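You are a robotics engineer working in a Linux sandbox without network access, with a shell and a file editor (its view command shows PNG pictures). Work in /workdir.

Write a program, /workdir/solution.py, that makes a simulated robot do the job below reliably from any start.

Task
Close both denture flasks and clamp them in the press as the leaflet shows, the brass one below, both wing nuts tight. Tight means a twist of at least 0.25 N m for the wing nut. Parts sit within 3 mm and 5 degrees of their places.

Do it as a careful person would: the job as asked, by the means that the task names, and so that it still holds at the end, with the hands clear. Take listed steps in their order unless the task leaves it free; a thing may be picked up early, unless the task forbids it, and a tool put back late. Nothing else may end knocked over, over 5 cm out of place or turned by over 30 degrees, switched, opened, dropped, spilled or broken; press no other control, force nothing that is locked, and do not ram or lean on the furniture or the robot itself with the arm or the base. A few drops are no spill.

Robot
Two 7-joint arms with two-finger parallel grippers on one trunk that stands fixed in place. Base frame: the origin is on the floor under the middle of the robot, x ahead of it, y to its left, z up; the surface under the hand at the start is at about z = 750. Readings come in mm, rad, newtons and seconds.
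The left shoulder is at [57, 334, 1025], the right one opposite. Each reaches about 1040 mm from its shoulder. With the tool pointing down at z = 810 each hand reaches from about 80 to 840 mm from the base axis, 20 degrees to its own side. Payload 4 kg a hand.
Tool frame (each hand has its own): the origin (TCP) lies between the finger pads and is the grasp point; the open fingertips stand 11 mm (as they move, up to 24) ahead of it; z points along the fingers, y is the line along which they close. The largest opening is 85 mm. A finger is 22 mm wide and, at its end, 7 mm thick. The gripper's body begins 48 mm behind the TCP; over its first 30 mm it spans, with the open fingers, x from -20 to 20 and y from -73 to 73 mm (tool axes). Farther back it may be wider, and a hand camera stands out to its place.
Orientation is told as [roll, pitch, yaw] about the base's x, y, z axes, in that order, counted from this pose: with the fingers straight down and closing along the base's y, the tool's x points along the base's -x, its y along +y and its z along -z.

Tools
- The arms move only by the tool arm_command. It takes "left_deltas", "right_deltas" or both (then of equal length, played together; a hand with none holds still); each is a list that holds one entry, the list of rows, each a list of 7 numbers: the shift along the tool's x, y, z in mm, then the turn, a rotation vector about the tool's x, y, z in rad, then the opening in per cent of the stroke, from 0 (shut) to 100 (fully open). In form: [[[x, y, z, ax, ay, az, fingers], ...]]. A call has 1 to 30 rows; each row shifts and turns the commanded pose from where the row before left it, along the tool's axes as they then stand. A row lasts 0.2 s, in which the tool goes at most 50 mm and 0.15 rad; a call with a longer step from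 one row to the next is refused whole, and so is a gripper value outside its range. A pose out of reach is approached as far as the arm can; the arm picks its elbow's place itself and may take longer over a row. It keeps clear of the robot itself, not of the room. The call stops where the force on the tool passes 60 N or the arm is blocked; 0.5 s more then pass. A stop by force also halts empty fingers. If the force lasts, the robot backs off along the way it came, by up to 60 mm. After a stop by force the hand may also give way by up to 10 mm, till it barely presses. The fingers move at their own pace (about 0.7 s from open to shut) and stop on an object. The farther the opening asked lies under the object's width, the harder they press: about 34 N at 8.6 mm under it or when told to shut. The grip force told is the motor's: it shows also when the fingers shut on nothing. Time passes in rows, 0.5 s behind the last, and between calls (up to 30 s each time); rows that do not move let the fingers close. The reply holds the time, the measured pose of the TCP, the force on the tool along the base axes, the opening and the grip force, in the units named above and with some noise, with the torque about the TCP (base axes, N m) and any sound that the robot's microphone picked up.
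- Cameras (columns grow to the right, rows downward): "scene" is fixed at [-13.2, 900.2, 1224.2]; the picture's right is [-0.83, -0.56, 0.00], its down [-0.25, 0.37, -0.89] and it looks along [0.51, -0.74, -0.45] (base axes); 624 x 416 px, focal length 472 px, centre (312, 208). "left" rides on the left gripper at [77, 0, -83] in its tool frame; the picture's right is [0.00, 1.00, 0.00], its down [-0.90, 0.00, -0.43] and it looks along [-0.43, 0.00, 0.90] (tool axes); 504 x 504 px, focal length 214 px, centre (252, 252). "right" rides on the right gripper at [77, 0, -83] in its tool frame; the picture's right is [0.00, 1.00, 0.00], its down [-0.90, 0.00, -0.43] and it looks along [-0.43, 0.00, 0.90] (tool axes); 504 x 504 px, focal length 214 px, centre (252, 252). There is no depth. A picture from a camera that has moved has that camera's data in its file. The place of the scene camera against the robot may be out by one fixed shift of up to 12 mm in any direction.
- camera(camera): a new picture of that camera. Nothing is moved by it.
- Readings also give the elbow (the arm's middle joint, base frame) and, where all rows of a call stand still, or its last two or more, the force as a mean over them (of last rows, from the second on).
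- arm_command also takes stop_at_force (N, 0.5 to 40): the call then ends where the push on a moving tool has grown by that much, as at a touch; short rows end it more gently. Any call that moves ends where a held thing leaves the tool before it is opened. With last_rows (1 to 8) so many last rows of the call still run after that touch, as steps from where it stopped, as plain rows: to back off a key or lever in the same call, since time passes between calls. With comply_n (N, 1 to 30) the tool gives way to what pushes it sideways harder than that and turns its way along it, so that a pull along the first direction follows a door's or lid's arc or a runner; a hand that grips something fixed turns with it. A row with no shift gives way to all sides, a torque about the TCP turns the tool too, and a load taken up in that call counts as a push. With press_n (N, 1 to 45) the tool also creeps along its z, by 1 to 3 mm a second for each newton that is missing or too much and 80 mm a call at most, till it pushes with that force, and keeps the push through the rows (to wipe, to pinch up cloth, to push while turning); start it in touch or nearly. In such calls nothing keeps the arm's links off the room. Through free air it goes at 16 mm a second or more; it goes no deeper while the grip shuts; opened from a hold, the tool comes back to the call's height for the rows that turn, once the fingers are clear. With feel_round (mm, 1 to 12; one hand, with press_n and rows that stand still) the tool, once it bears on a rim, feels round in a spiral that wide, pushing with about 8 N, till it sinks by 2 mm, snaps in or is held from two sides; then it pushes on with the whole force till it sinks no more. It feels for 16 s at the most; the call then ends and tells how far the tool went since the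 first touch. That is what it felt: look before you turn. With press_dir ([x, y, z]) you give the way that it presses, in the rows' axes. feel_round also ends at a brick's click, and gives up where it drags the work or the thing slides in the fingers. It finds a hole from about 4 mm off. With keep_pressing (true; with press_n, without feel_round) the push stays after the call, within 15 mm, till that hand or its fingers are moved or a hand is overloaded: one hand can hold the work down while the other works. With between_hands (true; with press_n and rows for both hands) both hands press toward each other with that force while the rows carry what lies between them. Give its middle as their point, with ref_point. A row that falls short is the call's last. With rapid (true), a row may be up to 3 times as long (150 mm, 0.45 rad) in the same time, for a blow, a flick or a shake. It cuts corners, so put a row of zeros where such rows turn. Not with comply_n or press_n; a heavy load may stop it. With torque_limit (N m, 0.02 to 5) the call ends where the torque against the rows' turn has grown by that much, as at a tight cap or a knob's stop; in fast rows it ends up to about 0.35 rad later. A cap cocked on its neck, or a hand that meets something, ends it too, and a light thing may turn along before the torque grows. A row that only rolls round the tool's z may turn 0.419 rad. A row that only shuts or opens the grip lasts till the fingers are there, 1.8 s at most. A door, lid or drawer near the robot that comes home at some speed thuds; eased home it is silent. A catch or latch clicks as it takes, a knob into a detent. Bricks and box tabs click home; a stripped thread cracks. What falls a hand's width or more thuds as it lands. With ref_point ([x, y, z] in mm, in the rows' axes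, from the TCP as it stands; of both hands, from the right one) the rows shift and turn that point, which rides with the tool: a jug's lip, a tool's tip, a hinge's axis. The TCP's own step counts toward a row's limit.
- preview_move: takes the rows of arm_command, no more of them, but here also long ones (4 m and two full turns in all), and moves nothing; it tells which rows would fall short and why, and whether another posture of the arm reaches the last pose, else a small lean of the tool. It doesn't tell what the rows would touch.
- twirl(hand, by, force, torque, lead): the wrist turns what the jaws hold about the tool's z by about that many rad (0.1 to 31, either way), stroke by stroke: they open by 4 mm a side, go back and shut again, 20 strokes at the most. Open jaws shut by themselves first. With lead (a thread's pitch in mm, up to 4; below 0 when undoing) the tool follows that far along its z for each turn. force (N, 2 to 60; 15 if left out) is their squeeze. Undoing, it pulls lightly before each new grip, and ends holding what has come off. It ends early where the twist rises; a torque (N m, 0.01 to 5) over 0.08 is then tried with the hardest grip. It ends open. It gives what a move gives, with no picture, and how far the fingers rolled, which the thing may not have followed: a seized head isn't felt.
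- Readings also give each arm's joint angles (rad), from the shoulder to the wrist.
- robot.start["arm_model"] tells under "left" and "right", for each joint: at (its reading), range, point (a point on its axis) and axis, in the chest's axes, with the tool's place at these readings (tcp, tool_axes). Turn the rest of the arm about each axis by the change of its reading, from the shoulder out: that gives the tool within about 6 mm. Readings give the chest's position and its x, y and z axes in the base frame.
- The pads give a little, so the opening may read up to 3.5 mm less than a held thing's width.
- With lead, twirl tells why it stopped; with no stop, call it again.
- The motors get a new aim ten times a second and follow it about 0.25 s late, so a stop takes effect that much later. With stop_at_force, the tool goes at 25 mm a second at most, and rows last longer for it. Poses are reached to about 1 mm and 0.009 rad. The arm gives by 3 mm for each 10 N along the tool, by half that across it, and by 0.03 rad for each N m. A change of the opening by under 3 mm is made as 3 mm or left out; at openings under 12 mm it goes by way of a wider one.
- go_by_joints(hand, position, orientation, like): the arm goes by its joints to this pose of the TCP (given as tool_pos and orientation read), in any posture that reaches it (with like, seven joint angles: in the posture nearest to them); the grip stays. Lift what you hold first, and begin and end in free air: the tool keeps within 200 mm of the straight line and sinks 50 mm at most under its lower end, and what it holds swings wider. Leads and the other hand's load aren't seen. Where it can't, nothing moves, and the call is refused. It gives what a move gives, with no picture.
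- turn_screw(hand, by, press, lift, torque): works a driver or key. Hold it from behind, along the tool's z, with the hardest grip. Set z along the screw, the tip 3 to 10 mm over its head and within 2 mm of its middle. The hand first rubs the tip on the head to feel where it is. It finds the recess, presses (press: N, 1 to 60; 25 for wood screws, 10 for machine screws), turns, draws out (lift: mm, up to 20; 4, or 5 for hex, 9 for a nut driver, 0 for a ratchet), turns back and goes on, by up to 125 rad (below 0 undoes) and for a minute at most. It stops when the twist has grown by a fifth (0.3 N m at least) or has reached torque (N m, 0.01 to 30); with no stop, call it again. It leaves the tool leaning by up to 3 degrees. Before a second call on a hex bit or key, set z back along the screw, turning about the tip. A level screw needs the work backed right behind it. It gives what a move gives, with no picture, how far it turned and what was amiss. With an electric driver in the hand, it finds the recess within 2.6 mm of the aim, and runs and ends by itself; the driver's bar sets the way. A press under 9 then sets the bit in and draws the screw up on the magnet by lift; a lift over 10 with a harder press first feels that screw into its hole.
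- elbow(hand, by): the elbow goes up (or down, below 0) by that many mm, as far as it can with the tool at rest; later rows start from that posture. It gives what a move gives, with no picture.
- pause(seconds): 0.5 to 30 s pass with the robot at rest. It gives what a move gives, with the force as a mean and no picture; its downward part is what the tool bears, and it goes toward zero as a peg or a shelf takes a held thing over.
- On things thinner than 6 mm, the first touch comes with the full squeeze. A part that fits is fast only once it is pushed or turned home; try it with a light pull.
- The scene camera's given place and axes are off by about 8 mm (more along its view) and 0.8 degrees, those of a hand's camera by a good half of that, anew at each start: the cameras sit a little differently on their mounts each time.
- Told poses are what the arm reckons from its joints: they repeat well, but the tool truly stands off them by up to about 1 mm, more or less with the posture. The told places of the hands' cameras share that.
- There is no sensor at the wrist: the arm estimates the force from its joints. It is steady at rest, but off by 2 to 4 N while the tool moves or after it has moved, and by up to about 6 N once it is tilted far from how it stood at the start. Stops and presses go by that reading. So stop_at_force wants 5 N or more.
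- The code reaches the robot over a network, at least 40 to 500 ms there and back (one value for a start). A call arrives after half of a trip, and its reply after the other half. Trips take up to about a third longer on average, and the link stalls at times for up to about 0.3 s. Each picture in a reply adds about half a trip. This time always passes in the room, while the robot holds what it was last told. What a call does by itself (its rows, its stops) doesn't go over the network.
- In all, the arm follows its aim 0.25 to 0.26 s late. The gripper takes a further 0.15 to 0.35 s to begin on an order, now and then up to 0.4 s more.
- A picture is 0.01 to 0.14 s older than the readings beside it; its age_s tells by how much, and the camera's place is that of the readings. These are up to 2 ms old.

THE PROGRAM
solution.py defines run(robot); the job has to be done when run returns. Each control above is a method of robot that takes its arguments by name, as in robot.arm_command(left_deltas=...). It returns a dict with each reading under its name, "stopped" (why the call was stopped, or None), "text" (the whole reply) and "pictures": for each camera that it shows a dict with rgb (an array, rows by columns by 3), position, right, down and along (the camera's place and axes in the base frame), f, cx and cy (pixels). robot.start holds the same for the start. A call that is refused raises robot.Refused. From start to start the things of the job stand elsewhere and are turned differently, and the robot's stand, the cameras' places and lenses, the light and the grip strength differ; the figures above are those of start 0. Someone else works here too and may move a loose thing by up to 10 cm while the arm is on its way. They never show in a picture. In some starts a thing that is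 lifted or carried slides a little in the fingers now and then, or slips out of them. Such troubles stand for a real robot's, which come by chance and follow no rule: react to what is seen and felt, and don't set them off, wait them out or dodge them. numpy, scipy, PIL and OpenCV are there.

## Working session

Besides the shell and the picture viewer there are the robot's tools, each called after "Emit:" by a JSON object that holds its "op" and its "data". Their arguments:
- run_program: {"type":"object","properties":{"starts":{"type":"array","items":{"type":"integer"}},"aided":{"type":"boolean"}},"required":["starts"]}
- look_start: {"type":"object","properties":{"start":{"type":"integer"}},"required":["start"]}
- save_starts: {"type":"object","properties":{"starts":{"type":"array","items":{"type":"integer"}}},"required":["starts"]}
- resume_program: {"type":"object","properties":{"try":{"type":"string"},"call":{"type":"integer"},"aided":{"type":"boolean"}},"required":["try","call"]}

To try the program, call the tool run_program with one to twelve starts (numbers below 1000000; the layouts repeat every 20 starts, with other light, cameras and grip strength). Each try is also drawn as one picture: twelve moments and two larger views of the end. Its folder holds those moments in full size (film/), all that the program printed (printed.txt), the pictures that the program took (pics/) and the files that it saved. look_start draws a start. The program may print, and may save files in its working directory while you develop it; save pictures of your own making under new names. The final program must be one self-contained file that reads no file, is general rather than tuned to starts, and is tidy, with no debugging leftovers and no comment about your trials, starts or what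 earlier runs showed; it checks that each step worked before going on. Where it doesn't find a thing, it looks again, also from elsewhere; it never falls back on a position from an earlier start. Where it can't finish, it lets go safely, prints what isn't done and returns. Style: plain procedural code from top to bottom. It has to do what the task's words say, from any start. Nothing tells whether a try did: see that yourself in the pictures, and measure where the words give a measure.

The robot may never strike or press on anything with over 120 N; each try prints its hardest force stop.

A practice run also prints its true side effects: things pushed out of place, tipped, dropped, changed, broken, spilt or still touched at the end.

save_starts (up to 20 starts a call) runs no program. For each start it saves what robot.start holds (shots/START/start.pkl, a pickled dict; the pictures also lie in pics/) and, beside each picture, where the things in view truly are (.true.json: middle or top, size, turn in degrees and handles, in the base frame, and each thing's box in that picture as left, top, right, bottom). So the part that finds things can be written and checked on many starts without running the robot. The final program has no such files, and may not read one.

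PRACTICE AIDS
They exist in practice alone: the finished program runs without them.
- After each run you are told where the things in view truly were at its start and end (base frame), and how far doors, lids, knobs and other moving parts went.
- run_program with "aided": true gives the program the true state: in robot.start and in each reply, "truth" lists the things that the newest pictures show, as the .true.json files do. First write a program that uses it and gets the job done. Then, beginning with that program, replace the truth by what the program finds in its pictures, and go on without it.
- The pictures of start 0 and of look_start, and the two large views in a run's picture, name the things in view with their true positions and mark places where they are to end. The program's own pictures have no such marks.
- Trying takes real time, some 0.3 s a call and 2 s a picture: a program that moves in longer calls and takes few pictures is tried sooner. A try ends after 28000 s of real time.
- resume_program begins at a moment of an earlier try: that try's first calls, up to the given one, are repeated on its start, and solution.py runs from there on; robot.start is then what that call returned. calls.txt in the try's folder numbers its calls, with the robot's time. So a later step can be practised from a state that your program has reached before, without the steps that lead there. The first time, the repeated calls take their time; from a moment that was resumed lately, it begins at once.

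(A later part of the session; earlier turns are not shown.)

```bash
cd /workdir; cat src/2_vision.py
```

```text
# ---------------------------------------------------------------- pictures

MOUNT = {"left": np.eye(4), "right": np.eye(4)}    # each camera's true frame within its given frame
TABLE_TINT = {"left": 0, "right": 0}                # the table's colour in each camera
CAMERA_PRISM = 6                                    # the camera's own housing in hand_shape


def make_view(hand, picture, tool, gap):
    """A picture with its camera, its tint (red, yellow, brightness), gradients and edges by direction."""
    given = np.eye(4)
    given[:3] = np.array([picture[key] for key in ("right", "down", "along", "position")], float).T
    rgb = np.asarray(picture["rgb"], np.float32)
    red, green, blue = cv2.split(np.log(cv2.GaussianBlur(rgb, (0, 0), 0.8) + 6))
    smooth = cv2.GaussianBlur(np.sqrt(rgb + 4), (0, 0), 0.7)
    gx, gy = cv2.Sobel(smooth, -1, 1, 0, scale=1 / 8), cv2.Sobel(smooth, -1, 0, 1, scale=1 / 8)
    energy = (gx ** 2 + gy ** 2).sum(2)
    noise = 2.5 * math.sqrt(np.median(energy[:len(energy) // 2])) + 0.04
    edges = []
    for nx, ny in unit(np.arange(8) * PI / 8).tolist():
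        across = ((gx * nx + gy * ny) ** 2).sum(2)
        clarity = (4 * across - 3 * energy).clip(0) / (across + 2 * noise ** 2)
        edges.append((255 * cv2.GaussianBlur(clarity, (0, 0), 1.3)).astype(np.uint8))
    return dict(hand=hand, given=given, tool=tool, gap=gap, f=picture["f"], size=np.array(rgb.shape[1::-1]),
                centre=np.array([picture["cx"], picture["cy"]]) - 0.5, gx=gx, gy=gy, noise=noise,
                tint=np.dstack([red - green, green - blue, green]), edges=np.array(edges),
                fingers=np.delete(hand_shape(gap)["faces"], CAMERA_PRISM, 0) @ inv(tool))


def camera_of(view):
    return view["given"] @ MOUNT[view["hand"]]


def project(view, points):
    """These points' pixels and depths."""
    local = apply(inv(camera_of(view)), points)
    depth = np.maximum(local[..., 2:], 1)
    return view["centre"] + view["f"] * local[..., :2] / depth, depth


def edge_normals(view, pixels, headings):
    """The normals in the picture of edges that run along these directions."""
    direction = headings @ camera_of(view)[:3, :3]
    run = direction[:, :2] - (pixels - view["centre"]) / view["f"] * direction[:, 2:]
    return run[:, ::-1] * (1, -1) / (norm(run, axis=1, keepdims=True) + 1e-6)


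def direction_of(normals, count):
    return np.round(np.arctan2(normals[:, 1], normals[:, 0]) * count / PI).astype(int) % count


def in_picture(view, pixels):
    return (pixels > 4).all(-1) & (pixels < view["size"] - 5).all(-1)


def sample(image, pixels):
    """The image at these pixels (a table of them), 0 outside it."""
    return cv2.remap(image, pixels.astype(np.float32), None, cv2.INTER_LINEAR)


def hidden(faces, points, eye, margin):
    """Which points lie behind these prisms, grown by the margin, as seen from the eye."""
    start = faces[..., :3] @ points.T + faces[..., 3:] - margin
    change = faces[..., :3] @ (eye - points).T
    crossing = -start / np.where(np.abs(change) < 1e-9, 1e-9, change)
    enter = np.where(change <= -1e-9, crossing, 0).max(1).clip(0)
    leave = np.where(change > -1e-9, crossing, 1).min(1).clip(None, 1)
    return (enter < leave).any(0)


def visible_edges(view, shape, frame, others):
    """The shape's edge points and directions (in its own frame) that this view shows."""
    eye = camera_of(view)[:3, 3]
    own_eye = apply(inv(frame), eye)
    points, headings = [shape["points"]], [shape["headings"]]
    for x, y, radius, low, high in shape["rounds"]:
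        dx, dy = own_eye[:2] - (x, y)
        if math.hypot(dx, dy) > 1.5 * radius:
            for side in (-1, 1):
                spot = (x, y) + radius * unit(math.atan2(dy, dx) + side * math.acos(radius / math.hypot(dx, dy)))
                point, heading = along_line(np.r_[spot, low], np.r_[spot, high], shape["spacing"])
                points.append(point)
                headings.append(heading)
    points, headings = np.concatenate(points), np.concatenate(headings)
    world = apply(frame, points)
    pixels, depth = project(view, world)
    keep = in_picture(view, pixels) & (depth[:, 0] > 25)
    points, headings, world = points[keep], headings[keep], world[keep]
    keep = ~hidden(shape["faces"], points, own_eye, -0.6) & ~hidden(view["fingers"], world, eye, 0.8)
    middle = apply(frame, shape["middle"])
    for other in others:
        solid = SHAPES[other["kind"]]
        centre = apply(other["frame"], solid["middle"])
        nearest = np.clip((centre - middle) @ (eye - middle) / norm(eye - middle) ** 2, 0, 1)
        if norm(middle + nearest * (eye - middle) - centre) < solid["radius"] + shape["radius"]:
            keep &= ~hidden(solid["faces"] @ inv(other["frame"]), world, eye, -0.4)
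    return points[keep], headings[keep]


def edge_offsets(view, pixels, normals, width):
    """For each point: how far along its normal the picture has an edge, and how clearly (0 to 1)."""
    steps = np.arange(-math.ceil(2 * width + 2), math.ceil(2 * width + 2) + 0.1, 0.5)
    line = pixels[:, None] + steps[:, None] * normals[:, None]
    gx, gy = sample(view["gx"], line), sample(view["gy"], line)
    nx, ny = normals[:, 0, None, None], normals[:, 1, None, None]
    across, sideways = ((gx * nx + gy * ny) ** 2).sum(2), ((gx * ny - gy * nx) ** 2).sum(2)
    size = np.sqrt(across)
    before, here, after = size[:, :-2], size[:, 1:-1], size[:, 2:]
    place = steps[1:-1] + 0.25 * (after - before) / np.maximum(2 * here - before - after, 1e-6)
    clarity = (across - 3 * sideways).clip(0)[:, 1:-1] / (across[:, 1:-1] + view["noise"] ** 2)
    clarity *= (here >= before) & (here > after)
    nearness = np.exp(-0.5 * (place.clip(-99, 99) / width) ** 2)
    weight = clarity * nearness * np.sqrt(here)
    return (weight * place).sum(1) / (weight.sum(1) + 1e-9), (clarity * nearness).max(1)


def freedom(*spreads, axes=np.eye(4)):
    """How far a fit may move a frame, along and then about these axes, as a stiffness."""
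    rotation = np.kron(np.eye(2), axes[:3, :3])
    return rotation @ np.diag(1 / np.square(spreads)) @ rotation.T


LOOSE = freedom(20, 20, 5, 0.2, 0.2, 0.3)
LEVEL = freedom(20, 20, 0.02, 1e-4, 1e-4, 0.3)
FIXED = freedom(0.02, 0.02, 0.02, 1e-4, 1e-4, 1e-4)


def fit(kind, frame, views, others, prior, widths=(6, 4, 2, 1.2), calibrate=False):
    """Move the frame till the shape's edges lie on those in the views; with calibrate, the camera too.

    Returns the frame and a score: the share of its visible edges that the views bear out.
    """
    shape, count = SHAPES[kind], 12 if calibrate else 6
    stiffness = block_diag(prior, freedom(5, 5, 5, 0.01, 0.01, 0.01))[:count, :count]
    moved = np.zeros(count)
    for stage, width in enumerate(widths):
        if stage % 2 == 0:
            edges = [visible_edges(view, shape, frame, others) for view in views]
        for _ in range(4):
            matrix, vector = stiffness.copy(), -stiffness @ moved
            clear, total = np.zeros(4), np.full(4, 2.5)
            middle = apply(frame, shape["middle"])
            for view, (points, headings) in zip(views, edges):
                if len(points) == 0:
                    continue
                camera, world = camera_of(view), apply(frame, points)
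                pixels, depth = project(view, world)
                normals = edge_normals(view, pixels, headings @ frame[:3, :3].T)
                offsets, clarity = edge_offsets(view, pixels, normals, width)
                slope = np.c_[view["f"] * normals, -(normals * (pixels - view["centre"])).sum(1)] / depth
                rows = np.c_[slope @ camera[:3, :3].T, np.cross(world - middle, slope @ camera[:3, :3].T),
                             -slope, -np.cross(apply(inv(camera), world), slope)][:, :count]
                weighted = rows.T * clarity / width ** 2
                matrix += weighted @ rows
                vector += weighted @ offsets
                direction = direction_of(normals, 4)
                clear, total = clear + np.bincount(direction, clarity, 4), total + np.bincount(direction, minlength=4)
            step = np.linalg.solve(matrix, vector)
            moved += step
            frame = shift(*step[:3]) @ about(middle, turn(*step[3:6])) @ frame
            if calibrate:
                MOUNT[views[0]["hand"]] = MOUNT[views[0]["hand"]] @ shift(*step[6:9]) @ turn(*step[9:])
    if kind == "nut":           # one long edge must not pass for it
        return frame, np.sqrt(clear / total).mean() ** 2
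    return frame, clear.sum() / total.sum()


def scan(kind, frames, offsets, views, others):
    """For each frame, the offset at which the shape's edges meet the most edges: scores and frames."""
    results = []
    for frame in frames:
        total, count = np.zeros(len(offsets)), np.full(len(offsets), 10.0)
        for view in views:
            points, headings = visible_edges(view, SHAPES[kind], frame, others)
            world, headings = apply(frame, points[::2]), headings[::2] @ frame[:3, :3].T
            normals = edge_normals(view, project(view, world)[0], headings)
            direction = direction_of(normals, 8)
            pixels = project(view, world + offsets[:, None])[0]
            inside = in_picture(view, pixels)
            column, row = np.moveaxis(np.round(pixels * inside[..., None]).astype(int), -1, 0)
            total += (view["edges"][direction, row, column] * inside).sum(1)
            count += inside.sum(1)
        best = np.argmax(total / count)
        results.append((total[best] / count[best], shift(*offsets[best]) @ frame))
    return sorted(results, key=lambda result: -result[0])


def match(kind, frames, offsets, views, others, prior, tries=4):
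    """Scan, then fit the most promising frames. Returns the best as fit does."""
    widths = (3, 2, 1.5, 1.2) if kind in SMALL else (6, 4, 2, 1.2)
    fits = [fit(kind, frame, views, others, prior, widths)
            for _, frame in scan(kind, frames, offsets, views, others)[:tries]]
    return max(fits, key=lambda result: result[1])


def offset_grid(reach, step, heights=(0,)):
    line = np.arange(-reach, reach + 0.1, step)
    return np.array([(x, y, z) for x in line for y in line for z in heights], float)


def nearest_views(views, point, count):
    """The views that show this point best: near, and clear of the picture's border and the fingers."""
    def badness(view):
        (column, row), depth = project(view, np.asarray(point, float))
        margin = min(column, view["size"][0] - column, row, 0.62 * view["size"][1] - row) * depth[0] / view["f"]
        return norm(camera_of(view)[:3, 3] - point) + 4 * max(0, 70 - margin)
    ranked = sorted(views, key=badness)[:count]
    return [view for view in ranked if badness(view) < badness(ranked[0]) + 250]


def has_colour(tint, colour):
    red, yellow = tint[..., 0], tint[..., 1]
    return {"brass": yellow > 0.17, "pink": (red > 0.2) & (yellow < 0.08), "blue": red + yellow < -0.45,
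            "grey": (red + yellow > -0.45) & (yellow < 0.1) & (red < 0.1), "table": abs(red + yellow) < 0.07}[colour]


def colour_share(views, points, colour):
    tints = np.concatenate([sample(view["tint"], project(view, points[None])[0])[0] - TABLE_TINT[view["hand"]]
                            for view in views])
    return has_colour(tints, colour).mean()


# ---------------------------------------------------------------- finding things

CELL = 2.0
GRID = np.dstack(np.meshgrid(np.arange(100, 1000, CELL), np.arange(-760, 760, CELL), indexing="ij"))


def from_above(view, height, others=()):
    """The view's tint laid out on the grid at this height, and how much each cell of it counts."""
    free = np.ones(view["size"][::-1], np.float32)
    clouds = [apply(thing["frame"], SHAPES[thing["kind"]]["points"]) for thing in others if thing["kind"] != "board"]
    for cloud in clouds + [apply(view["tool"], hand_shape(view["gap"])["points"])]:
        pixels, depth = project(view, cloud)
        if (depth > 20).any():
            cv2.fillConvexPoly(free, cv2.convexHull(pixels[depth[:, 0] > 20].astype(np.int32)), 0)
    free = cv2.erode(free, np.ones((9, 9)), borderValue=0)
    points, eye = np.dstack([GRID, np.full(GRID.shape[:2], height)]), camera_of(view)[:3, 3]
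    pixels, depth = project(view, points)
    weight = sample(free, pixels) * (depth[..., 0] > 30) * ((eye[2] - height) / norm(points - eye, axis=2)) ** 12
    pixels = pixels.clip(0, view["size"] - 1)
    return sample(view["tint"], pixels) - TABLE_TINT[view["hand"]], weight


def learn_table_tint(hand, views):
    """The table is the commonest of the warm colours."""
    middle = (abs(GRID[..., 0] - 530) < 180) & (abs(GRID[..., 1] - 80) < 520)
    TABLE_TINT[hand] = 0
    tints = np.concatenate([tint[middle & (weight > 0.05)]
                            for tint, weight in (from_above(view, TABLE) for view in views)])
    ranked = tints[np.argsort(tints[:, 0] + tints[:, 1])]
    TABLE_TINT[hand] = np.median(ranked[int(0.72 * len(ranked)):int(0.9 * len(ranked))], 0)


def table_extent(views):
    """The lowest and highest x and y at which the views show the table."""
    total, weights = 0, 1e-4
    for view in views:
        tint, weight = from_above(view, TABLE)
        total, weights = total + weight * has_colour(tint, "table"), weights + weight
    cells = GRID[cv2.morphologyEx(np.uint8(total / weights > 0.5), cv2.MORPH_OPEN, np.ones((15, 15))) > 0]
    return np.percentile(cells, (0.2, 99.8), 0)


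def evidence(kind, tint, seen):
    """How much each cell looks like the middle of such a thing."""
    if kind in ("press", "bar", "spring"):
        size = {"press": 45, "bar": 22, "spring": 7}[kind] / CELL
        mask = np.float32(has_colour(tint, "brass" if kind == "spring" else "blue") & seen)
        return cv2.GaussianBlur(mask, (0, 0), size) - cv2.GaussianBlur(mask, (0, 0), 2.5 * size)
    gx, gy = (cv2.Sobel(tint * np.float32([2, 2, 1]), -1, dx, 1 - dx, scale=1 / 8) for dx in (0, 1))
    xx, xy, yy = (gx * gx).sum(2) * seen, (gx * gy).sum(2) * seen, (gy * gy).sum(2) * seen
    scale = xx + yy + (0.08 if kind == "nut" else 0.04) ** 2
    straight, slanted, energy = (xx - yy) / scale, 2 * xy / scale, (xx + yy) / scale
    if kind == "nut":
        straight, slanted, energy = (cv2.GaussianBlur(a, (0, 0), 10 / CELL) for a in (straight, slanted, energy))
        return energy - np.hypot(straight, slanted)
    x, y = np.mgrid[-54:55:CELL, -54:55:CELL]
    band, angle = np.exp(-0.5 * ((np.hypot(x, y) - 43) / 3) ** 2), 2 * np.arctan2(y, x)
    return sum(cv2.filter2D(a, -1, band * wave(angle) / band.sum()) for a, wave in ((straight, np.cos), (slanted, np.sin)))


def likely_spots(kind, views, others, region, count):
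    """The places within the region, best first, where the views show something like this kind."""
    total, weights = 0, 0.002
    for view in views:
        tint, weight = from_above(view, TABLE + (25 if kind in FLASK else 15), others)
        total, weights = total + weight * evidence(kind, tint, (weight > 0) & region), weights + weight
    likeness, spots = total / weights * region, []
    least = max(0.12, 0.45 * likeness.max())
    for _ in range(count):
        best = np.unravel_index(np.argmax(likeness), likeness.shape)
        if likeness[best] > least:
            spots.append(GRID[best])
        likeness[norm(GRID - GRID[best], axis=2) < (30 if kind in SMALL else 60)] = 0
    return spots


def resting_frames(kind):
    """The ways such a thing can lie on the table, about the origin."""
    if kind in ("press", "board", "leaflet"):
        return [turn(z=a - PI / 2) for a in (np.arange(-0.9, 0.91, 0.15) if kind == "press" else np.arange(-0.4, 0.41, 0.05))]
    yaws = [turn(z=a) for a in np.arange(24) * PI / 12]
    if kind == "spring":
        frames = [np.eye(4)] + [yaw @ SIDEWAYS for yaw in yaws[:12]]
    elif kind == "nut":
        frames = yaws[:12] + [yaw @ turn(x=tip) for yaw in yaws for tip in (PI / 2, 2.16)]
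    else:
        frames = [turn(z=a) for a in np.arange(18) * PI / 18]
    return [shift(*-middle_of(kind, frame)[:2], -lowest_point(kind, frame)) @ frame for frame in frames]


def shows_holes(kind, frame, views, others):
    """Whether a flask part's ears show their holes instead of their pins."""
    top, prior = frame @ shift(z=HEIGHT[kind]), freedom(0.3, 0.3, 0.3, 0.001, 0.001, 0.005)
    holes, pins = (fit(marks, top, views, others, prior, (1.2,))[1] for marks in ("holes", "pins"))
    return holes > pins + (0.03 if kind == "bottom" else 0.15)


def locate(kind, spot, views, others, again=True):
    """The best frame for such a thing near this spot, and its score."""
    views = nearest_views(views, (*spot, TABLE + 15), 4 if kind in ("press", "board", "leaflet") else 3)
    frames = [shift(*spot, TABLE) @ frame for frame in resting_frames(kind)]
    if kind in ("press", "board", "leaflet"):
        offsets = offset_grid(28, 4) if kind == "press" else offset_grid(114, 6)
        return match(kind, frames, offsets, views, others, LEVEL)
    if kind in SMALL:
        frame, score = match(kind, frames, offset_grid(14, 2, (0, 8)), views, others, freedom(6, 6, 0.1, 0.1, 0.1, 0.2), 8)
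        middle = middle_of(kind, frame)[:2]
        if again and norm(middle - spot) > 10:
            return max((frame, score), locate(kind, middle, views, others, False), key=lambda result: result[1])
        return frame, score
    heights = (0, 6, 12, 20) if kind == "bottom" else (0, 6, 12)
    offsets = offset_grid(32, 4, heights) if kind == "bar" else offset_grid(12, 3, heights)
    frame, score = match(kind, frames, offsets, views, others, LOOSE)
    if kind in FLASK and shows_holes(kind, frame, views, others):
        return fit(kind, flipped(kind, frame), views, others, LOOSE)
    if kind == "bottom":
        frame = max(frame, frame @ turn(z=PI), key=lambda way: colour_share(views, apply(way, GUM), "pink"))
    return frame, score


def colour_of(kind, frame, views):
    """The colour of such a thing at this frame; None if the views show no colour that it can have."""
    views = nearest_views(views, frame[:3, 3], 2)
    gum = max(colour_share(views, apply(frame @ turn(z=half), GUM), "pink") for half in HALVES)
    if is_upside_down(kind, frame):
        frame = flipped(kind, frame)
    elif kind in FLASK and (gum > 0.12) != (kind == "bottom"):
        return None
    probes = apply(frame, SHAPES[kind]["probes"])
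    if kind in FLASK and colour_share(views, probes, "brass") > 0.25:
        return "brass"
    colour = {"press": "blue", "bar": "blue", "spring": "brass"}.get(kind, "grey")
    return colour if colour_share(views, probes, colour) > 0.5 else None


def doubt(seen):
    """The flask parts have one outline: a kind that would have to float or be sunk to fit it is less likely."""
    return abs(lowest_point(seen["kind"], seen["frame"]) - TABLE - 4) / 100 - seen["score"]


def recognise(kinds, spots, views, others):
    """What lies at these spots, if it is of one of these kinds: sightings, the surest first."""
    sightings = []
    for spot in spots:
        fits = [(kind, *locate(kind, spot, views, others)) for kind in kinds]
        fits = [dict(kind=kind, colour=colour_of(kind, frame, views), frame=frame, score=score)
                for kind, frame, score in fits]
        sightings += sorted((seen for seen in fits if seen["colour"]), key=doubt)[:1]
    return sorted(sightings, key=lambda seen: -seen["score"])


def detect(kinds, views, others, region):
    return recognise(kinds, likely_spots(kinds[0], views, others, region, 8 if kinds == FLASK else 5), views, others)
```

```bash
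cd /workdir; cat src/3_motion.py; cat dev/rv.py
```

```text
# ---------------------------------------------------------------- moving
# A pose is x, y, z, the tool's yaw (which counts whole turns, as the wrist does) and its lean about x and y.

class Trouble(Exception):
    """A step did not go as planned."""


class NotFound(Exception):
    """Something that the job needs is nowhere to be seen."""


class OutOfReach(Trouble):
    """The arm's joints could not follow a move."""


DOWN = np.diag([-1.0, 1.0, -1.0, 1.0])
SHOULDER = {"left": np.array([58.0, 334.0, 1025.0]), "right": np.array([58.0, -334.0, 1025.0])}
MIDDLE_YAW = {"left": 2.7, "right": -3.55}
REST = {"left": np.array([430, 400, 1030, 2.8, 0, 0.0]), "right": np.array([420, -310, 1030, -3.4, 0, 0.0])}
REST_JOINTS = {"left": [-0.89, 0.49, -1.26, 1.64, 0.47, 1.37, 0], "right": [0.97, 0.5, 1.2, 1.6, -0.45, 1.37, 0]}
WRIST = (0, 0, -309.5)
SHORTEST, LONGEST = 258, 726    # from the shoulder to the wrist
OPEN = 85
GIVE = 0.3                      # of the arm along the tool, in mm for each newton

STATE = {}      # the robot, its last reply, the table's extent, the press and the held thing
AIM = {}        # each hand's commanded pose
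OPENING = {}    # each hand's commanded opening
THINGS = []     # everything on the table whose place is known


def frame_of(pose):
    return shift(*pose[:3]) @ turn(*pose[4:]) @ turn(z=pose[3]) @ DOWN


def middle_yaw(hand, frame):
    """The yaw at which the wrist's last joint stands near the middle of its range."""
    x, y, _ = apply(frame, WRIST) - SHOULDER[hand]
    return MIDDLE_YAW[hand] + math.atan2(y, x)


def pose_of(hand, frame, near=None):
    near = middle_yaw(hand, frame) if near is None else near
    upright = frame @ DOWN
    lean = tilt_of(upright) * unit(math.atan2(upright[1, 2], upright[0, 2]) + PI / 2)
    yaw = yaw_of(turn(*-lean) @ upright)
    return np.array([*frame[:3, 3], near + wrap(yaw - near), *lean])


def twist_of(hand, pose):
    return pose[3] - middle_yaw(hand, frame_of(pose))


def raised(pose, height):
    return pose + (0, 0, height, 0, 0, 0)


def strain(hand, pose):
    """How awkward this pose is for the arm: 0 if easy, infinite if out of its reach."""
    length, twist = norm(apply(frame_of(pose), WRIST) - SHOULDER[hand]), abs(twist_of(hand, pose))
    crossing = pose[1] < REST["right"][1] + 170 if hand == "left" else pose[1] > REST["left"][1] - 170
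    if not SHORTEST < length < LONGEST or twist > 2.7 or crossing:
        return math.inf
    return max(0, length - 680, 310 - length) / 25 + max(0, twist - 1.8) * 1.5


def tool(hand):
    frame = shift(*STATE["reply"][hand + "_tool_pos"])
    frame[:3, :3] = Rotation.from_euler("xyz", STATE["reply"][hand + "_orientation"]).as_matrix()
    return frame @ DOWN


def finger_gap(hand):
    return STATE["reply"][hand + "_finger_gap"]


def call(control, **arguments):
    robot = STATE["robot"]
    try:
        reply = getattr(robot, control)(**arguments)
    except robot.Refused as refusal:
        raise Trouble(f"{control} was refused: {refusal}")
    if "left_tool_pos" in reply:
        STATE["reply"] = reply
    return reply


def look(hand):
    picture = call("camera", camera=hand)["pictures"][hand]
    return make_view(hand, picture, tool(hand), min(round(finger_gap(hand)), OPEN))


def rows_to(hand, poses):
    frames = [frame_of(pose) for pose in [AIM[hand], *poses]]
    steps = [inv(before) @ after for before, after in zip(frames, frames[1:])]
    return {hand + "_deltas": [[[*step[:3, 3].tolist(), *rotation_vector(step).tolist(), 100 * OPENING[hand] / OPEN]
                                for step in steps]]}


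def lose(hand):
    """Note that the held thing has fallen: it is to be sought under the hand, or on its seat if that is nearer."""
    thing, STATE["held"] = STATE["held"], None
    if thing:
        last = middle_of(thing["kind"], tool(hand) @ thing["held"])
        spots = shift(*last[:2], TABLE), STATE["press"]["frame"] @ thing["place"]
        thing["frame"], *thing["guesses"] = sorted(spots, key=lambda spot: norm(spot[:2, 3] - last[:2]) - 25 * (spot[2, 3] > TABLE))
    raise Trouble("it has slipped out of the fingers")


def command(hand, poses, **options):
    """One call, a row to each pose. Tells whether it ended at the touch or twist that the options ask for."""
    reply = call("arm_command", **rows_to(hand, poses), **options)
    stop = reply["stopped"] or next((key for key in reply if "out of reach" in key), None)
    line = np.concatenate([np.linspace(a, b, 20) for a, b in zip([AIM[hand], *poses], poses)])
    errors = line - pose_of(hand, tool(hand), line[:, 3].mean())
    errors[:, 3] = wrap(errors[:, 3])
    nearest = np.argmin(norm(errors * (1, 1, 1, 100, 100, 100), axis=1))
    measured = line[nearest] - errors[nearest]
    AIM[hand] = np.array(poses[-1]) if not stop else line[nearest] if "row's line" in stop else measured
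    if "press_n" in options:
        AIM[hand] = np.r_[measured[:3], AIM[hand][3:]]
    if stop and "out of reach" in stop:
        raise OutOfReach(stop)
    if stop and "left the tool" in stop:
        lose(hand)
    if stop and not options:
        raise Trouble(stop.split(";")[0])
    return bool(stop)


def move(hand, *poses, speed=45, turning=0.14, **options):
    """Go along the lines through these poses, easing in and out. Speeds are for a row."""
    corners = np.array([AIM[hand], *poses])
    change = np.diff(corners, axis=0)
    rows = np.maximum(norm(change[:, :3], axis=1) / speed, (abs(change[:, 3]) + norm(change[:, 4:], axis=1)) / turning)
    along = np.r_[0, np.cumsum(rows + 1e-6)]
    stretches = np.linspace(0, along[-1], math.ceil(along[-1] / 26) + 1)
    for begin, end in zip(stretches, stretches[1:]):
        count = math.ceil(end - begin) + (3 if end - begin > 1 else 0)
        pace = np.minimum(np.minimum(np.arange(count), np.arange(count)[::-1]) + 1, 4)
        marks = begin + (end - begin) * np.cumsum(pace) / pace.sum()
        if command(hand, list(np.array([np.interp(marks, along, column) for column in corners.T]).T), **options):
            return True
    return False


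def touch(hand, *poses, force=8):
    """Move slowly, and tell whether something stopped the hand on the way."""
    return move(hand, *poses, speed=4.5, stop_at_force=force)


def set_fingers(hand, opening):
    if OPENING[hand] != opening:
        OPENING[hand] = opening
        command(hand, [AIM[hand]])


def go_to_rest_by_joints(hand):
    pose = REST[hand]
    reply = call("go_by_joints", hand=hand, position=pose[:3].tolist(), orientation=[0, 0, float(pose[3])],
                 like=REST_JOINTS[hand])
    AIM[hand] = pose_of(hand, tool(hand)) if reply["stopped"] else pose.copy()
    if reply["stopped"]:
        raise Trouble(reply["stopped"].split(";")[0])


def out_of_posture(hand):
    """Whether the wrist has flipped over or the elbow has wandered, as they do after many moves."""
    joints = STATE["reply"][hand + "_joint angles"]
    return joints[5] < 0 or joints[1] < 0 or abs(joints[2] - REST_JOINTS[hand][2]) > 0.9


# ---------------------------------------------------------------- keeping clear

def others_than(thing):
    return [other for other in THINGS if other is not thing and other["frame"] is not None]


def height_map(things):
    """The top of these things over each cell of the grid. A wall stands at the table's right edge."""
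    heights = np.where(GRID[..., 1] < STATE["table"][0, 1], 2000, TABLE).astype(np.float32)
    for thing in things:
        shape = SHAPES[thing["kind"]]
        near = norm(GRID - apply(thing["frame"], shape["middle"])[:2], axis=2) < shape["radius"] + 4
        faces = shape["faces"] @ inv(thing["frame"])
        upward = np.where(abs(faces[..., 2:3]) < 1e-6, 1e-6, faces[..., 2:3])
        level = -(faces[..., :2] @ GRID[near].T + faces[..., 3:]) / upward
        top, bottom = np.where(upward > 0, level, np.inf).min(1), np.where(upward < 0, level, -np.inf).max(1)
        heights[near] = np.maximum(heights[near], np.where(top >= bottom, top, 0).max(0))
    return heights


def widened(heights, margin):
    size = 2 * round(margin / CELL) + 1
    return cv2.dilate(heights, cv2.getStructuringElement(cv2.MORPH_ELLIPSE, (size, size)))


def headroom(heights, frame, cloud):
    """How far the cloud, set at this frame, could sink before it touches."""
    points = apply(frame, cloud)
    cells = np.round((points[:, :2] - GRID[0, 0]) / CELL).astype(int).clip(0, np.array(heights.shape) - 1)
    return (points[:, 2] - heights[cells[:, 0], cells[:, 1]]).min()


def wall_room(pose, cloud):
    return apply(frame_of(pose), cloud)[:, 1].min() - STATE["table"][0, 1]


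def sweep(hand, start, goal):
    """Poses from start to goal, swung round the shoulder so that the arm neither folds nor stretches more."""
    ends = np.array([start, goal])
    x, y = (ends[:, :2] - SHOULDER[hand][:2]).T
    count = 2 + int(max(norm(goal[:2] - start[:2]) / 14, norm(goal[3:] - start[3:]) / 0.1))
    poses = np.linspace(start, goal, count)
    radius, bearing = np.linspace(*np.hypot(x, y), count), np.linspace(*np.arctan2(y, x), count)
    poses[:, :2] = SHOULDER[hand][:2] + radius[:, None] * unit(bearing)
    return poses


def route(hand, corners, heights, cloud, room):
    """Poses that take the cloud through the corners, as low as leaves this room; None if out of reach."""
    poses = np.concatenate([sweep(hand, a, b) for a, b in zip(corners, corners[1:])])
    lowest = []
    for pose in poses:
        pose[1] += max(0, 24 - wall_room(pose, cloud))
        frame = frame_of(pose)
        x, y, z = apply(frame, WRIST) - SHOULDER[hand]
        unfolded = math.sqrt(max((SHORTEST + 4) ** 2 - x ** 2 - y ** 2, 0)) - z if math.hypot(x, y) < SHORTEST + 4 else -999
        lowest.append(pose[2] + max(room - headroom(heights, frame, cloud), unfolded))
    lowest = np.array([max(lowest[max(index - 1, 0):index + 2]) for index in range(len(poses))])
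    lowest[[0, -1]] = np.maximum(lowest[[0, -1]], poses[[0, -1], 2])
    lowest = np.minimum(np.maximum.accumulate(lowest), np.maximum.accumulate(lowest[::-1])[::-1])
    index = np.arange(len(poses))
    poses[:, 2] = (lowest - 16 * abs(index[:, None] - index)).max(1)
    in_reach = [strain(hand, pose) < math.inf for pose in poses]      # it may begin out of reach, but not leave it
    return [*poses, corners[-1]] if in_reach[-1] and in_reach == sorted(in_reach) else None


def best_route(hand, start, goal, heights, cloud, room):
    """The lower of the ways to the goal: direct, or by the front of the press."""
    ways = [[start, goal]]
    press = STATE["press"]["frame"]
    for end in (start, goal):
        if press is not None and norm(end[:2] - press[:2, 3]) < 130:
            ways += [[start, end - np.r_[ahead * press[:3, 1], 0, 0, 0], goal] for ahead in (140, 190)]
    routes = [poses for poses in (route(hand, way, heights, cloud, room) for way in ways) if poses]
    return min(routes, key=lambda poses: np.mean(poses, 0)[2] + np.max(poses, 0)[2] + len(poses), default=None)


def go_clear(hand, goal, load):
    """Go to the goal clear of all known things. A load is the held thing's cloud in the tool's frame."""
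    cloud = hand_cloud(min(round(finger_gap(hand)), OPEN))
    cloud = cloud if load is None else np.r_[cloud, load]
    heights = np.maximum(height_map(others_than(STATE["held"])), TABLE + 45)    # loose things may have been moved
    for margin, room in ((20, 25), (12, 10), (6, 5))[0 if load is None else 1:]:
        poses = best_route(hand, AIM[hand], goal, widened(heights, margin), cloud, room)
        if poses:
            move(hand, *poses, speed=45 if load is None else 28, turning=0.14 if load is None else 0.11)
            AIM[hand] += 0.35 * (pose_of(hand, tool(hand), goal[3]) - AIM[hand])
            return
    raise Trouble("there is no clear way")


def rest(hand, load=None):
    """Bring the arm to its rest: in a clear line as far as it can, and the remainder by its joints."""
    with contextlib.suppress(OutOfReach):
        go_clear(hand, REST[hand], load)
    go_to_rest_by_joints(hand)


def travel(hand, goal, load=None):
    """Go to the goal, by way of the rest if the arm's posture calls for it."""
    light = load is None or STATE["held"]["kind"] in SMALL
    if not (light and out_of_posture(hand)):
        with contextlib.suppress(OutOfReach):
            return go_clear(hand, goal, load)
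    rest(hand, load)
    go_clear(hand, goal, load)


def make_room_for(hand):
    other = "left" if hand == "right" else "right"
    if norm(AIM[other][:3] - REST[other][:3]) > 20:
        rest(other)
import sys,glob,pickle,time
for f in sorted(glob.glob('/workdir/src/[0-9]*.py')): exec(compile(open(f).read(),f,'exec'))
sys.path.insert(0,'/workdir/dev')
from mont import mont,L
np.set_printoptions(precision=2,suppress=True,linewidth=200)
def V(run,n,state=True):
    d=L(glob.glob(f'/workdir/runs/{run}/v{n:03d}.pkl')[0])
    if state:
        MOUNT.update(d['mount']); TABLE_TINT.update(d['tint']); THINGS[:]=d['things']; AIM.update(d['aim']); OPENING.update(d['opening'])
        STATE.update(table=d['table'],press=THINGS[0],held=None,busy=None)
    return dict(make_view(d['hand'],d['pic'],d['tool'],d['gap']),rgb=d['pic']['rgb'],truth=d['truth'],n=n)
def TH(name): return [t for t in THINGS if t.get('name')==name][0]
def desc(F): return f'{F[:3,3].round(1)} yaw {math.degrees(yaw_of(F)):.1f} tilt {math.degrees(tilt_of(F)):.1f}'
def draw(view,things,box=None,s=2,others=(),extra=None):
    im=cv2.resize(view['rgb'].astype(np.uint8),None,fx=s,fy=s,interpolation=cv2.INTER_CUBIC); allp=[]
    for k,F in things:
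        p,h=visible_edges(view,SHAPES[k],F,others)
        if not len(p): continue
        px,_=project(view,apply(F,p)); n=edge_normals(view,px,h@F[:3,:3].T); o,c=edge_offsets(view,px,n,1.2)
        allp.append(px)
        for q,cc in zip(px,c): cv2.circle(im,tuple(int(v) for v in ((q+.5)*s-.5)*16),16 if s>2 else 12,(0,255,0) if cc>.4 else (255,0,0),-1,cv2.LINE_AA,4)
    if extra is not None:
        for q in project(view,extra)[0]: cv2.circle(im,tuple(int(v) for v in ((q+.5)*s-.5)*16),24,(0,0,255),-1,cv2.LINE_AA,4)
    if box and allp:
        allp=np.concatenate(allp); c=((allp.min(0)+allp.max(0))/2*s).astype(int); c=np.clip(c,box//2,504*s-box//2)
        im=im[c[1]-box//2:c[1]+box//2,c[0]-box//2:c[0]+box//2]
    elif box: im=im[:box,:box]
    return np.ascontiguousarray(im)
def sheet(ims,name,cols=3):
    h=max(i.shape[0] for i in ims); w=max(i.shape[1] for i in ims); rows=-(-len(ims)//cols)
    out=np.zeros((rows*h,min(cols,len(ims))*w,3),np.uint8)
    for k,i in enumerate(ims): out[k//cols*h:k//cols*h+i.shape[0],k%cols*w:k%cols*w+i.shape[1]]=i
    cv2.imwrite(f'/workdir/view/{name}.png',out[...,::-1])
```

```bash
cd /workdir; grep -n "nut" runs/050_start82/log.txt | head -3 | cut -c1-100; awk '/== second nut/{f=1} f' runs/050_start82/log.txt | cut -c1-190
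```

```text
2:[97] take_stock brass bottom err[ 0.1  0.2 -0.6] y1 t0/0; brass ring err[-0.2 -0.3 -0.6] y-0 t0/0;
119:[710] inspect == first nut v88 ok s0.53 m0.53 err[-0.4  0.6  0. ] y0 t0/0 cpu4
129:[756] twist_nut False Mz0.09 gap20.9 F[2.4, -2.3, -4.1] 
[894] inspect == second nut v95 ok s0.56 m0.58 err[0.2 0.3 0. ] y-0 t0/0 
[894] choose right cost0.6 w21 pick[445.2 121.3 778.7  -1.7   0.   -0. ] put[578.3  -0.8 961.7  -1.7   0.   -0. ] 
[909] settle v96 s0.54 err[-0.2  0.4 -0. ] y-0 t0/0 
[917] see_held v97 s0.50/0.47 gap20.9 fz-0.1 slid[-0.1 -0.5  0.6] rot[0.1 0.2 0.3] err[-0.6  1.1  0.6] y-0 t0/0 z25.6 
[922] see_held v98 s0.40/0.40 gap20.9 fz-0.7 slid[ 0.1 -0.5  0.6] rot[0.1 0.4 0.5] err[-0.3  0.6  0. ] y-0 t0/0 z197.0 
[922] refit_press s0.74 err[-1.1  0.8 -0. ] y0 t0/0 
[926] see_held v99 s0.48/0.50 gap20.9 fz4.5 slid[ 0.4 -0.4  0.6] rot[ 0.1  0.5 -0.5] err[-1.5  0.7  0.1] y0 t0/0 z183.1 
[945] see_held v100 s0.51/0.48 gap20.9 fz8.6 slid[-0.8 -0.3  0.1] rot[0.2 0.5 0.4] err[-0.2  0.6 -1.5] y0 t1/0 z181.5 
[945] sits_on True [-0.9  0.2 -1.5] y3.0 t1.5 
[952] twist_nut False Mz0.06 gap20.9 F[-3.2, 8.2, 6.6] 
[954] is_fast False (959.1, 2.2, 959.1, 7.0) 
[954] start_thread False [577.5  -0.7 959.2] [-2.1, 8.4, 7.0] 
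[956]    stop {'stop_at_force': 10} stopped in row 6 (right hand): the force on the tool changed by as much as was asked; the commanded pose now l
[956] TROUBLE it is stuck v100 ['<module>', 'run', 'install', 'attempt', 'move_part', 'set_in_press']
[958] is_fast True (959.2, -6.4, 959.2, -2.3) 
[962] let_go done 
[977] see_in_press True m0.55 
[977] inspect == second nut v102 ok s0.42 m0.55 err[-0.7  1.1 -1.2] y-1 t5/0 
[977] sits_on True [ 0.4  0.5 -2.1] y21.9 t4.8 
[990] refit_press s0.77 err[-1.2  0.6 -0. ] y0 t0/0 
[1002] twist_nut False Mz0.1 gap20.9 F[1.8, -1.5, -0.4] 
[1017] twist_nut False Mz0.18 gap20.9 F[2.8, -2.6, -0.5] 
[1021] tighten second nut False m0.52 z931.46 (945,-76) (938,58) 
[1036] refit_press s0.78 err[ 0.4  0.5 -0. ] y1 t0/0 
[1049] twist_nut False Mz0.12 gap20.9 F[0.7, -4.1, -0.2] 
[1064] twist_nut False Mz0.21 gap20.9 F[-0.7, -0.6, -0.9] 
[1068] tighten first nut False m0.50 z923.19 (944,-81) (938,58) 
[1084] refit_press s0.75 err[-1.2  0.7 -0. ] y0 t0/0 
[1096] twist_nut False Mz0.19 gap20.9 F[1.7, -2.9, 1.0] 
[1111] twist_nut False Mz0.02 gap20.9 F[0.1, -2.2, 0.4] 
[1115] tighten second nut False m0.51 z929.96 (944,-81) (936,73) 
[1128] refit_press s0.77 err[ 0.   0.4 -0. ] y0 t0/0 
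[1144]    stop {'torque_limit': 0.6} stopped in row 7 (left hand): the torque grew by the amount asked; the commanded pose is now the measured one
[1144] twist_nut True Mz0.44 gap21.1 F[0.2, -0.7, -1.1] 
[1148] tighten first nut False m0.48 z922.62 (942,-80) (936,73) 
[1158] refit_press s0.77 err[-1.2  0.7 -0. ] y0 t0/0 
[1170] twist_nut False Mz0.16 gap20.9 F[1.0, -1.5, 0.7] 
[1185] twist_nut False Mz0.16 gap20.9 F[1.8, -2.5, 1.0] 
[1190] tighten second nut False m0.50 z928.46 (942,-80) (936,-29) 
[1203] refit_press s0.36 err[-1.2  0.7 -0. ] y0 t0/0 
[1212]    stop {'torque_limit': 0.6} stopped in row 8 (left hand): the torque grew by the amount asked; the commanded pose is now the measured one
[1212] twist_nut True Mz0.6 gap21.1 F[-0.4, -1.2, -0.5] 
[1216] tighten first nut True m0.50 z922.47 (941,-47) (936,-29) 
[1219] refit_press s0.72 err[-0.3 -0.3 -0. ] y0 t0/0 
[1230] twist_nut False Mz0.21 gap20.9 F[3.1, -1.3, -1.2] 
[1247] twist_nut False Mz0.2 gap21.1 F[3.8, 0.4, -1.7] 
[1252] tighten second nut False m0.44 z927.28 (941,-47) (936,-29) 
[1252] out_of_posture left [0.623, 0.792, 0.147, 0.808, -0.103, 1.55, 2.08] 
[1266] refit_press s0.73 err[ 0.1  0.  -0. ] y0 t0/0 
[1276]    stop {'torque_limit': 0.6} stopped in row 8 (left hand): the torque grew by the amount asked; the commanded pose is now the measured one
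[1276] twist_nut True Mz0.4 gap21.1 F[-2.3, -1.6, -0.4] 
[1280] tighten first nut True m0.50 z922.33 (940,65) (936,-29) 
[1289] refit_press s0.66 err[-1.3  0.8 -0. ] y0 t0/0 
[1301] twist_nut False Mz0.1 gap20.9 F[2.4, -1.0, 0.9] 
[1317] twist_nut False Mz0.29 gap20.9 F[-1.1, -2.1, 1.0] 
[1321] tighten second nut False m0.44 z925.93 (940,65) (936,-29) 
[1334] refit_press s0.72 err[-0.   0.1 -0. ] y-0 t0/0 
[1343]    stop {'torque_limit': 0.6} stopped in row 8 (left hand): the torque grew by the amount asked; the commanded pose is now the measured one
[1343] twist_nut True Mz0.61 gap21.1 F[-1.4, -1.9, -1.8] 
[1348] tighten first nut True m0.48 z922.18 (939,133) (936,-29) 
[1357] refit_press s0.79 err[-1.   0.6 -0. ] y0 t0/0 
[1376] twist_nut False Mz0.39 gap20.9 F[-1.5, 0.9, -0.3] 
[1388]    stop {'torque_limit': 0.6} stopped in row 9 (right hand): the torque grew by the amount asked; the commanded pose is now the measured one
[1388] twist_nut True Mz0.04 gap20.9 F[1.2, -0.3, -0.6] 
[1392] tighten second nut False m0.47 z924.83 (939,133) (936,-29) 
[1405] refit_press s0.73 err[ 0.3  0.2 -0. ] y-0 t0/0 
[1414]    stop {'torque_limit': 0.6} stopped in row 8 (left hand): the torque grew by the amount asked; the commanded pose is now the measured one
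[1414] twist_nut True Mz0.44 gap21.1 F[-2.0, -0.4, -1.0] 
[1418] tighten first nut True m0.49 z922.03 (938,-97) (936,-29) 
[1427] refit_press s0.79 err[-1.2  0.6 -0. ] y-0 t0/0 
[1437]    stop {'torque_limit': 0.6} stopped in row 9 (right hand): the torque grew by the amount asked; the commanded pose is now the measured one
[1437] twist_nut True Mz0.05 gap20.9 F[0.3, -0.3, -0.7] 
[1441] tighten second nut True m0.41 z924.62 (938,-97) (936,-29) 
[1450] refit_press s0.72 err[-0.1  0.2 -0. ] y-0 t0/0 
[1460]    stop {'torque_limit': 0.6} stopped in row 8 (left hand): the torque grew by the amount asked; the commanded pose is now the measured one
[1460] twist_nut True Mz0.47 gap20.9 F[-0.3, -0.8, -2.0] 
[1464] tighten first nut True m0.48 z921.89 (938,-114) (936,-29) 
```

```bash
cd /workdir; ls runs/050_start82 | grep -v pkl; grep -h "is_fast" runs/04[4-9]*/log.txt runs/050*/log.txt | sed 's/.*is_fast //; s/[(),]//g' | awk '{printf "%s dz%.1f F%.1f/%.1f | ", substr($1,1,1), $2-$4, $3, $5; if (NR%6==0) print ""}'; echo; awk '/== second nut/{f=1} f' runs/050_start93/log.txt | grep -v "refit\|twist_nut\|stop {'torq" | cut -c1-150
```

```text
calls.txt
film
film.png
joints.txt
log.txt
pics
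printed.txt
solution.py
T dz0.0 F-6.7/-2.1 | T dz0.0 F-9.1/-5.6 | T dz0.0 F-5.2/-0.4 | T dz0.0 F-8.5/-4.3 | T dz0.0 F-6.8/-0.9 | T dz0.0 F-11.8/-5.8 | 
T dz0.0 F-8.8/-4.7 | T dz0.0 F-7.9/-4.6 | T dz0.0 F-11.9/-5.6 | T dz0.0 F-12.5/-6.6 | T dz0.1 F-8.0/-3.1 | T dz0.0 F-9.5/-4.1 | 
T dz0.0 F-7.8/-5.3 | T dz0.0 F-9.9/-5.4 | T dz0.1 F-6.3/-0.3 | T dz0.0 F-14.0/-5.0 | F dz3.1 F0.1/0.8 | T dz0.0 F-11.1/-5.5 | 
T dz0.0 F-8.9/-2.5 | T dz0.0 F-10.9/-6.7 | T dz0.0 F-8.6/-3.5 | T dz0.0 F-7.1/-3.9 | T dz0.0 F-7.5/-1.8 | T dz0.0 F-8.7/-5.4 | 
T dz0.0 F-9.8/-3.8 | T dz0.0 F-13.3/-5.8 | T dz0.0 F-10.0/-4.6 | T dz0.0 F-10.4/-3.3 | T dz0.0 F-10.2/-5.8 | T dz0.0 F-9.6/-4.5 | 
F dz3.4 F-4.7/-3.7 | T dz0.0 F-7.1/-0.4 | T dz0.1 F-12.5/-6.3 | T dz0.0 F-11.1/-5.9 | T dz0.0 F-11.2/-5.4 | T dz0.0 F-9.9/-5.3 | 
T dz0.0 F-9.3/-3.4 | T dz0.0 F-9.4/-4.7 | T dz0.0 F-8.9/-3.1 | T dz0.0 F-8.3/-3.2 | T dz0.0 F-8.4/-3.5 | T dz0.0 F-10.6/-4.7 | 
T dz0.0 F-11.6/-5.9 | T dz0.0 F-11.6/-6.6 | T dz0.0 F-1.5/4.9 | T dz0.0 F-10.1/-4.8 | T dz0.0 F-8.7/-3.5 | T dz0.0 F-5.2/-0.6 | 
T dz0.0 F-12.0/-6.5 | F dz0.0 F2.2/7.0 | T dz0.0 F-6.4/-2.3 | T dz0.0 F-10.8/-3.9 | T dz0.0 F-8.6/-2.4 | T dz0.0 F-10.4/-6.8 | 
T dz0.0 F-9.8/-4.8 | T dz0.0 F-8.6/-4.0 | F dz0.0 F4.1/8.3 | T dz0.0 F-5.1/0.2 | T dz0.0 F-8.4/-4.4 | T dz0.0 F-7.4/-4.1 | 

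[1354] inspect == second nut v151 ok s0.52 m0.53 err[0.8 0.7 0. ] y0 t0/0 
[1354] choose left cost1.0 w21 pick[366.8 359.7 782.2   1.1   0.   -0. ] put[595.5  18.5 965.2   1.1   0.    0. ] 
[1362] settle v152 s0.52 err[0.8 0.8 0. ] y0 t0/0 
[1369] see_held v153 s0.68/0.66 gap20.7 fz-0.2 slid[-0.8 -0.5 -0.1] rot[-0.2 -0.2 -0.2] err[1.2 0.7 0.2] y0 t0/0 z25.2 
[1379] see_held v154 s0.44/0.40 gap20.7 fz0.9 slid[0.8 0.1 0.1] rot[-0.3 -0.4 -0.1] err[ 0.9 -0.3 -0.1] y0 t0/0 z196.9 
[1382] see_held v155 s0.56/0.52 gap20.7 fz5.3 slid[ 0.8 -0.   0. ] rot[-0.3 -0.6  0.1] err[ 0.   0.2 -0.3] y0 t1/0 z182.7 
[1400] see_held v156 s0.56/0.55 gap20.7 fz9.1 slid[ 0.3  0.2 -0.2] rot[-0.3 -0.7  0.6] err[-0.1 -0.4 -1. ] y-0 t1/0 z182.0 
[1400] sits_on True [ 0.6  0.2 -1. ] y-0.8 t1.3 
[1407] is_fast False (963.2, 4.1, 963.2, 8.3) 
[1407] start_thread False [595.3  17.9 963.2] [0.8, -2.1, 8.3] 
[1409]    stop {'stop_at_force': 10} stopped in row 6 (left hand): the force on the tool changed by as much as was asked; the commanded pose now li
[1409] TROUBLE it is stuck v156 ['<module>', 'run', 'install', 'attempt', 'move_part', 'set_in_press']
[1410] is_fast True (963.3, -5.1, 963.3, 0.2) 
[1414] let_go done 
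[1424] see_in_press True m0.54 
[1424] inspect == second nut v158 ok s0.50 m0.54 err[0.4 0.2 1.4] y-1 t2/0 
[1424] sits_on True [-0.1  0.1  0.4] y-59.3 t1.8 
[1456] tighten second nut False m0.51 z931.51 (945,34) (938,45) 
[1456] out_of_posture left [0.672, 0.819, 0.415, 0.773, -0.295, 1.592, 2.159] 
[1497] tighten first nut False m0.49 z923.99 (944,34) (938,45) 
[1497] out_of_posture left [0.337, 0.634, 0.03, 1.114, -0.023, 1.396, 2.037] 
[1537] tighten second nut False m0.50 z930.01 (944,34) (937,45) 
[1537] out_of_posture left [0.572, 0.808, 0.143, 0.764, -0.105, 1.574, 2.07] 
[1576] tighten first nut False m0.53 z922.82 (942,34) (937,45) 
[1576] out_of_posture left [0.489, 0.635, 0.318, 1.138, -0.188, 1.393, 0.791] 
[1619] tighten second nut False m0.46 z928.52 (942,34) (936,157) 
[1619] out_of_posture left [0.579, 0.808, 0.152, 0.773, -0.108, 1.566, 2.072] 
[1645] tighten first nut True m0.47 z922.61 (941,47) (936,157) 
[1680] tighten second nut False m0.44 z926.97 (941,47) (936,141) 
[1680] out_of_posture left [0.574, 0.813, 0.147, 0.766, -0.11, 1.569, 2.072] 
[1705] tighten first nut True m0.52 z922.46 (939,50) (936,142) 
[1737] tighten second nut False m0.42 z925.40 (939,50) (936,135) 
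[1737] out_of_posture left [0.632, 0.815, 0.291, 0.782, -0.206, 1.566, 2.114] 
[1763] tighten first nut True m0.45 z922.31 (938,69) (936,136) 
[1792] tighten second nut False m0.41 z925.00 (938,70) (936,133) 
[1792] out_of_posture left [0.726, 0.836, 0.576, 0.801, -0.419, 1.588, 0.15] 
[1816] tighten first nut True m0.45 z922.16 (938,4) (936,133) 
[1830] tighten second nut True m0.44 z924.85 (938,4) (936,130) 
[1843] tighten first nut True m0.47 z922.00 (938,1) (936,130) 
```

```bash
cd /workdir; for r in runs/049* runs/050*; do echo -n "${r#runs/}: "; grep -B1 "twist_nut True" $r/log.txt | grep -v "^--" | paste - - | sed 's/.*row \([0-9]*\) (\(.\).*Mz\([-0-9.]*\).*/\2\1:\3/' | tr '\n' ' '; echo; done; tail -5 runs/050_start82/printed.txt; grep -v "refit\|stop {" runs/050_start79/log.txt | grep "inspect\|TROUBLE\|tighten\|MOVED\|look_again" | cut -c1-90
```

```text
049_start62: l8:-0.26 l10:-0.32 l9:-0.24 l9:-0.26 
049_start63: l15:-0.04 l10:-0.09 l7:-0.01 l9:-0.15 
049_start64: l22:0.04 r8:-0.06 l4:-0.06 
049_start65: r10:0.15 l8:0.41 r7:-0.01 l8:0.35 
049_start66: l22:0.19 l5:0.07 l8:0.16 
049_start67: l25:-0.03 l7:0.48 l9:-0.25 l8:0.36 
049_start68: l8:-0.2 l4:-0.09 
049_start69: l21:-0.02 l9:-0.14 r7:-0.14 
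049_start71: l17:-0.09 l10:-0.21 l9:-0.19 
049_start72: l18:-0.1 l8:-0.06 l8:-0.14 
050_start74: 
050_start76: l24:0.08 l3:-0.02 l8:0.86 l9:0.3 l8:0.66 
050_start77: l13:-0.15 l7:-0.24 l8:-0.11 
050_start78: l10:0.08 l8:-0.27 l8:0.03 
050_start79: l22:-0.1 r12:-0.17 l8:-0.16 r7:0.02 l8:-0.08 
050_start80: l17:-0.15 l10:-0.1 l8:0.06 l8:0.04 
050_start81: l8:-0.28 l11:-0.18 l8:-0.28 l8:-0.16 
050_start82: l7:0.44 l8:0.6 l8:0.4 l8:0.61 r9:0.04 l8:0.44 r9:0.05 l8:0.47 
050_start83: l20:0.24 l3:0.25 l9:0.06 
050_start90: l20:-0.01 l21:0.38 l8:-0.15 l8:0.71 
050_start93: l16:-0.18 l9:0.13 l8:-0.2 l8:-0.06 l11:-0.13 l8:-0.14 l7:-0.11 l8:0.09 
050_start95: l8:-0.12 r9:-0.06 l8:0.09 
alloy lid: it has slipped out of the fingers
bar: it has slipped out of the fingers
second nut: it is stuck
Both flasks are clamped in the press and both nuts are tight.
[139] inspect == brass bottom v15 FAIL s0.07 m0.11 err[ 131.8 -466.    11. ] y156 t0/7 cpu
[196] look_again err[-1.3  0.1  0. ] y0 t0/0 cpu43
[242] inspect == brass bottom v24 FAIL s0.03 m0.10 err[ 131.7 -465.9   11. ] y156 t0/7 cpu
[297] look_again err[-1.3  0.1  0. ] y0 t0/0 cpu37
[340] inspect == brass bottom v33 ok s0.51 m0.75 err[-0.9 -0.9  0.6] y0 t7/7 cpu4
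[395] inspect == brass ring v40 FAIL s0.02 m0.18 err[ -26.4 -472.5   34. ] y-60 t0/5 cpu10
[446] look_again err[-1.2  0.3 -0. ] y0 t0/0 cpu31
[488] inspect == brass ring v49 ok s0.50 m0.55 err[-0.6 -0.4  0.2] y-1 t5/5 cpu6
[542] inspect == brass lid v56 ok s0.80 m0.80 err[-1.4  0.1 -0. ] y0 t0/0 cpu5
[601] inspect == alloy bottom v63 ok s0.64 m0.75 err[-0.6 -0.2  0. ] y-0 t0/0 cpu5
[651] inspect == alloy ring v70 ok s0.70 m0.68 err[-1.1 -0.2  0. ] y0 t0/0 cpu5
[702] inspect == alloy lid v77 ok s0.78 m0.80 err[-1.2 -0.1  0. ] y0 t0/0 cpu4
[756] inspect == bar v84 ok s0.75 m0.75 err[-1.3  0.3 -0. ] y0 t0/0 
[809] inspect == first spring v91 ok s0.80 m0.81 err[-1.1  0.2  0. ] t0/0 
[855] inspect == second spring v98 ok s0.72 m0.72 err[-1.1  0.4  0. ] t0/0 
[910] inspect == first nut v105 ok s0.54 m0.54 err[-0.6 -0.3  0. ] y-0 t0/0 cpu4
[1092] inspect == second nut v112 ok s0.51 m0.52 err[-1.1 -0.7  0. ] y-0 t0/0 
[1308] tighten second nut False m0.51 z924.26 (938,-144) (938,46) 
[1354] tighten first nut False m0.48 z923.36 (937,-82) (938,46) 
[1383] tighten second nut False m0.36 z923.94 (937,-82) (936,105) 
[1408] tighten first nut True m0.43 z923.20 (937,-124) (936,105) 
[1432] tighten second nut True m0.50 z923.80 (937,-124) (936,95) 
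[1457] tighten first nut True m0.44 z923.05 (937,-128) (936,95) 
```

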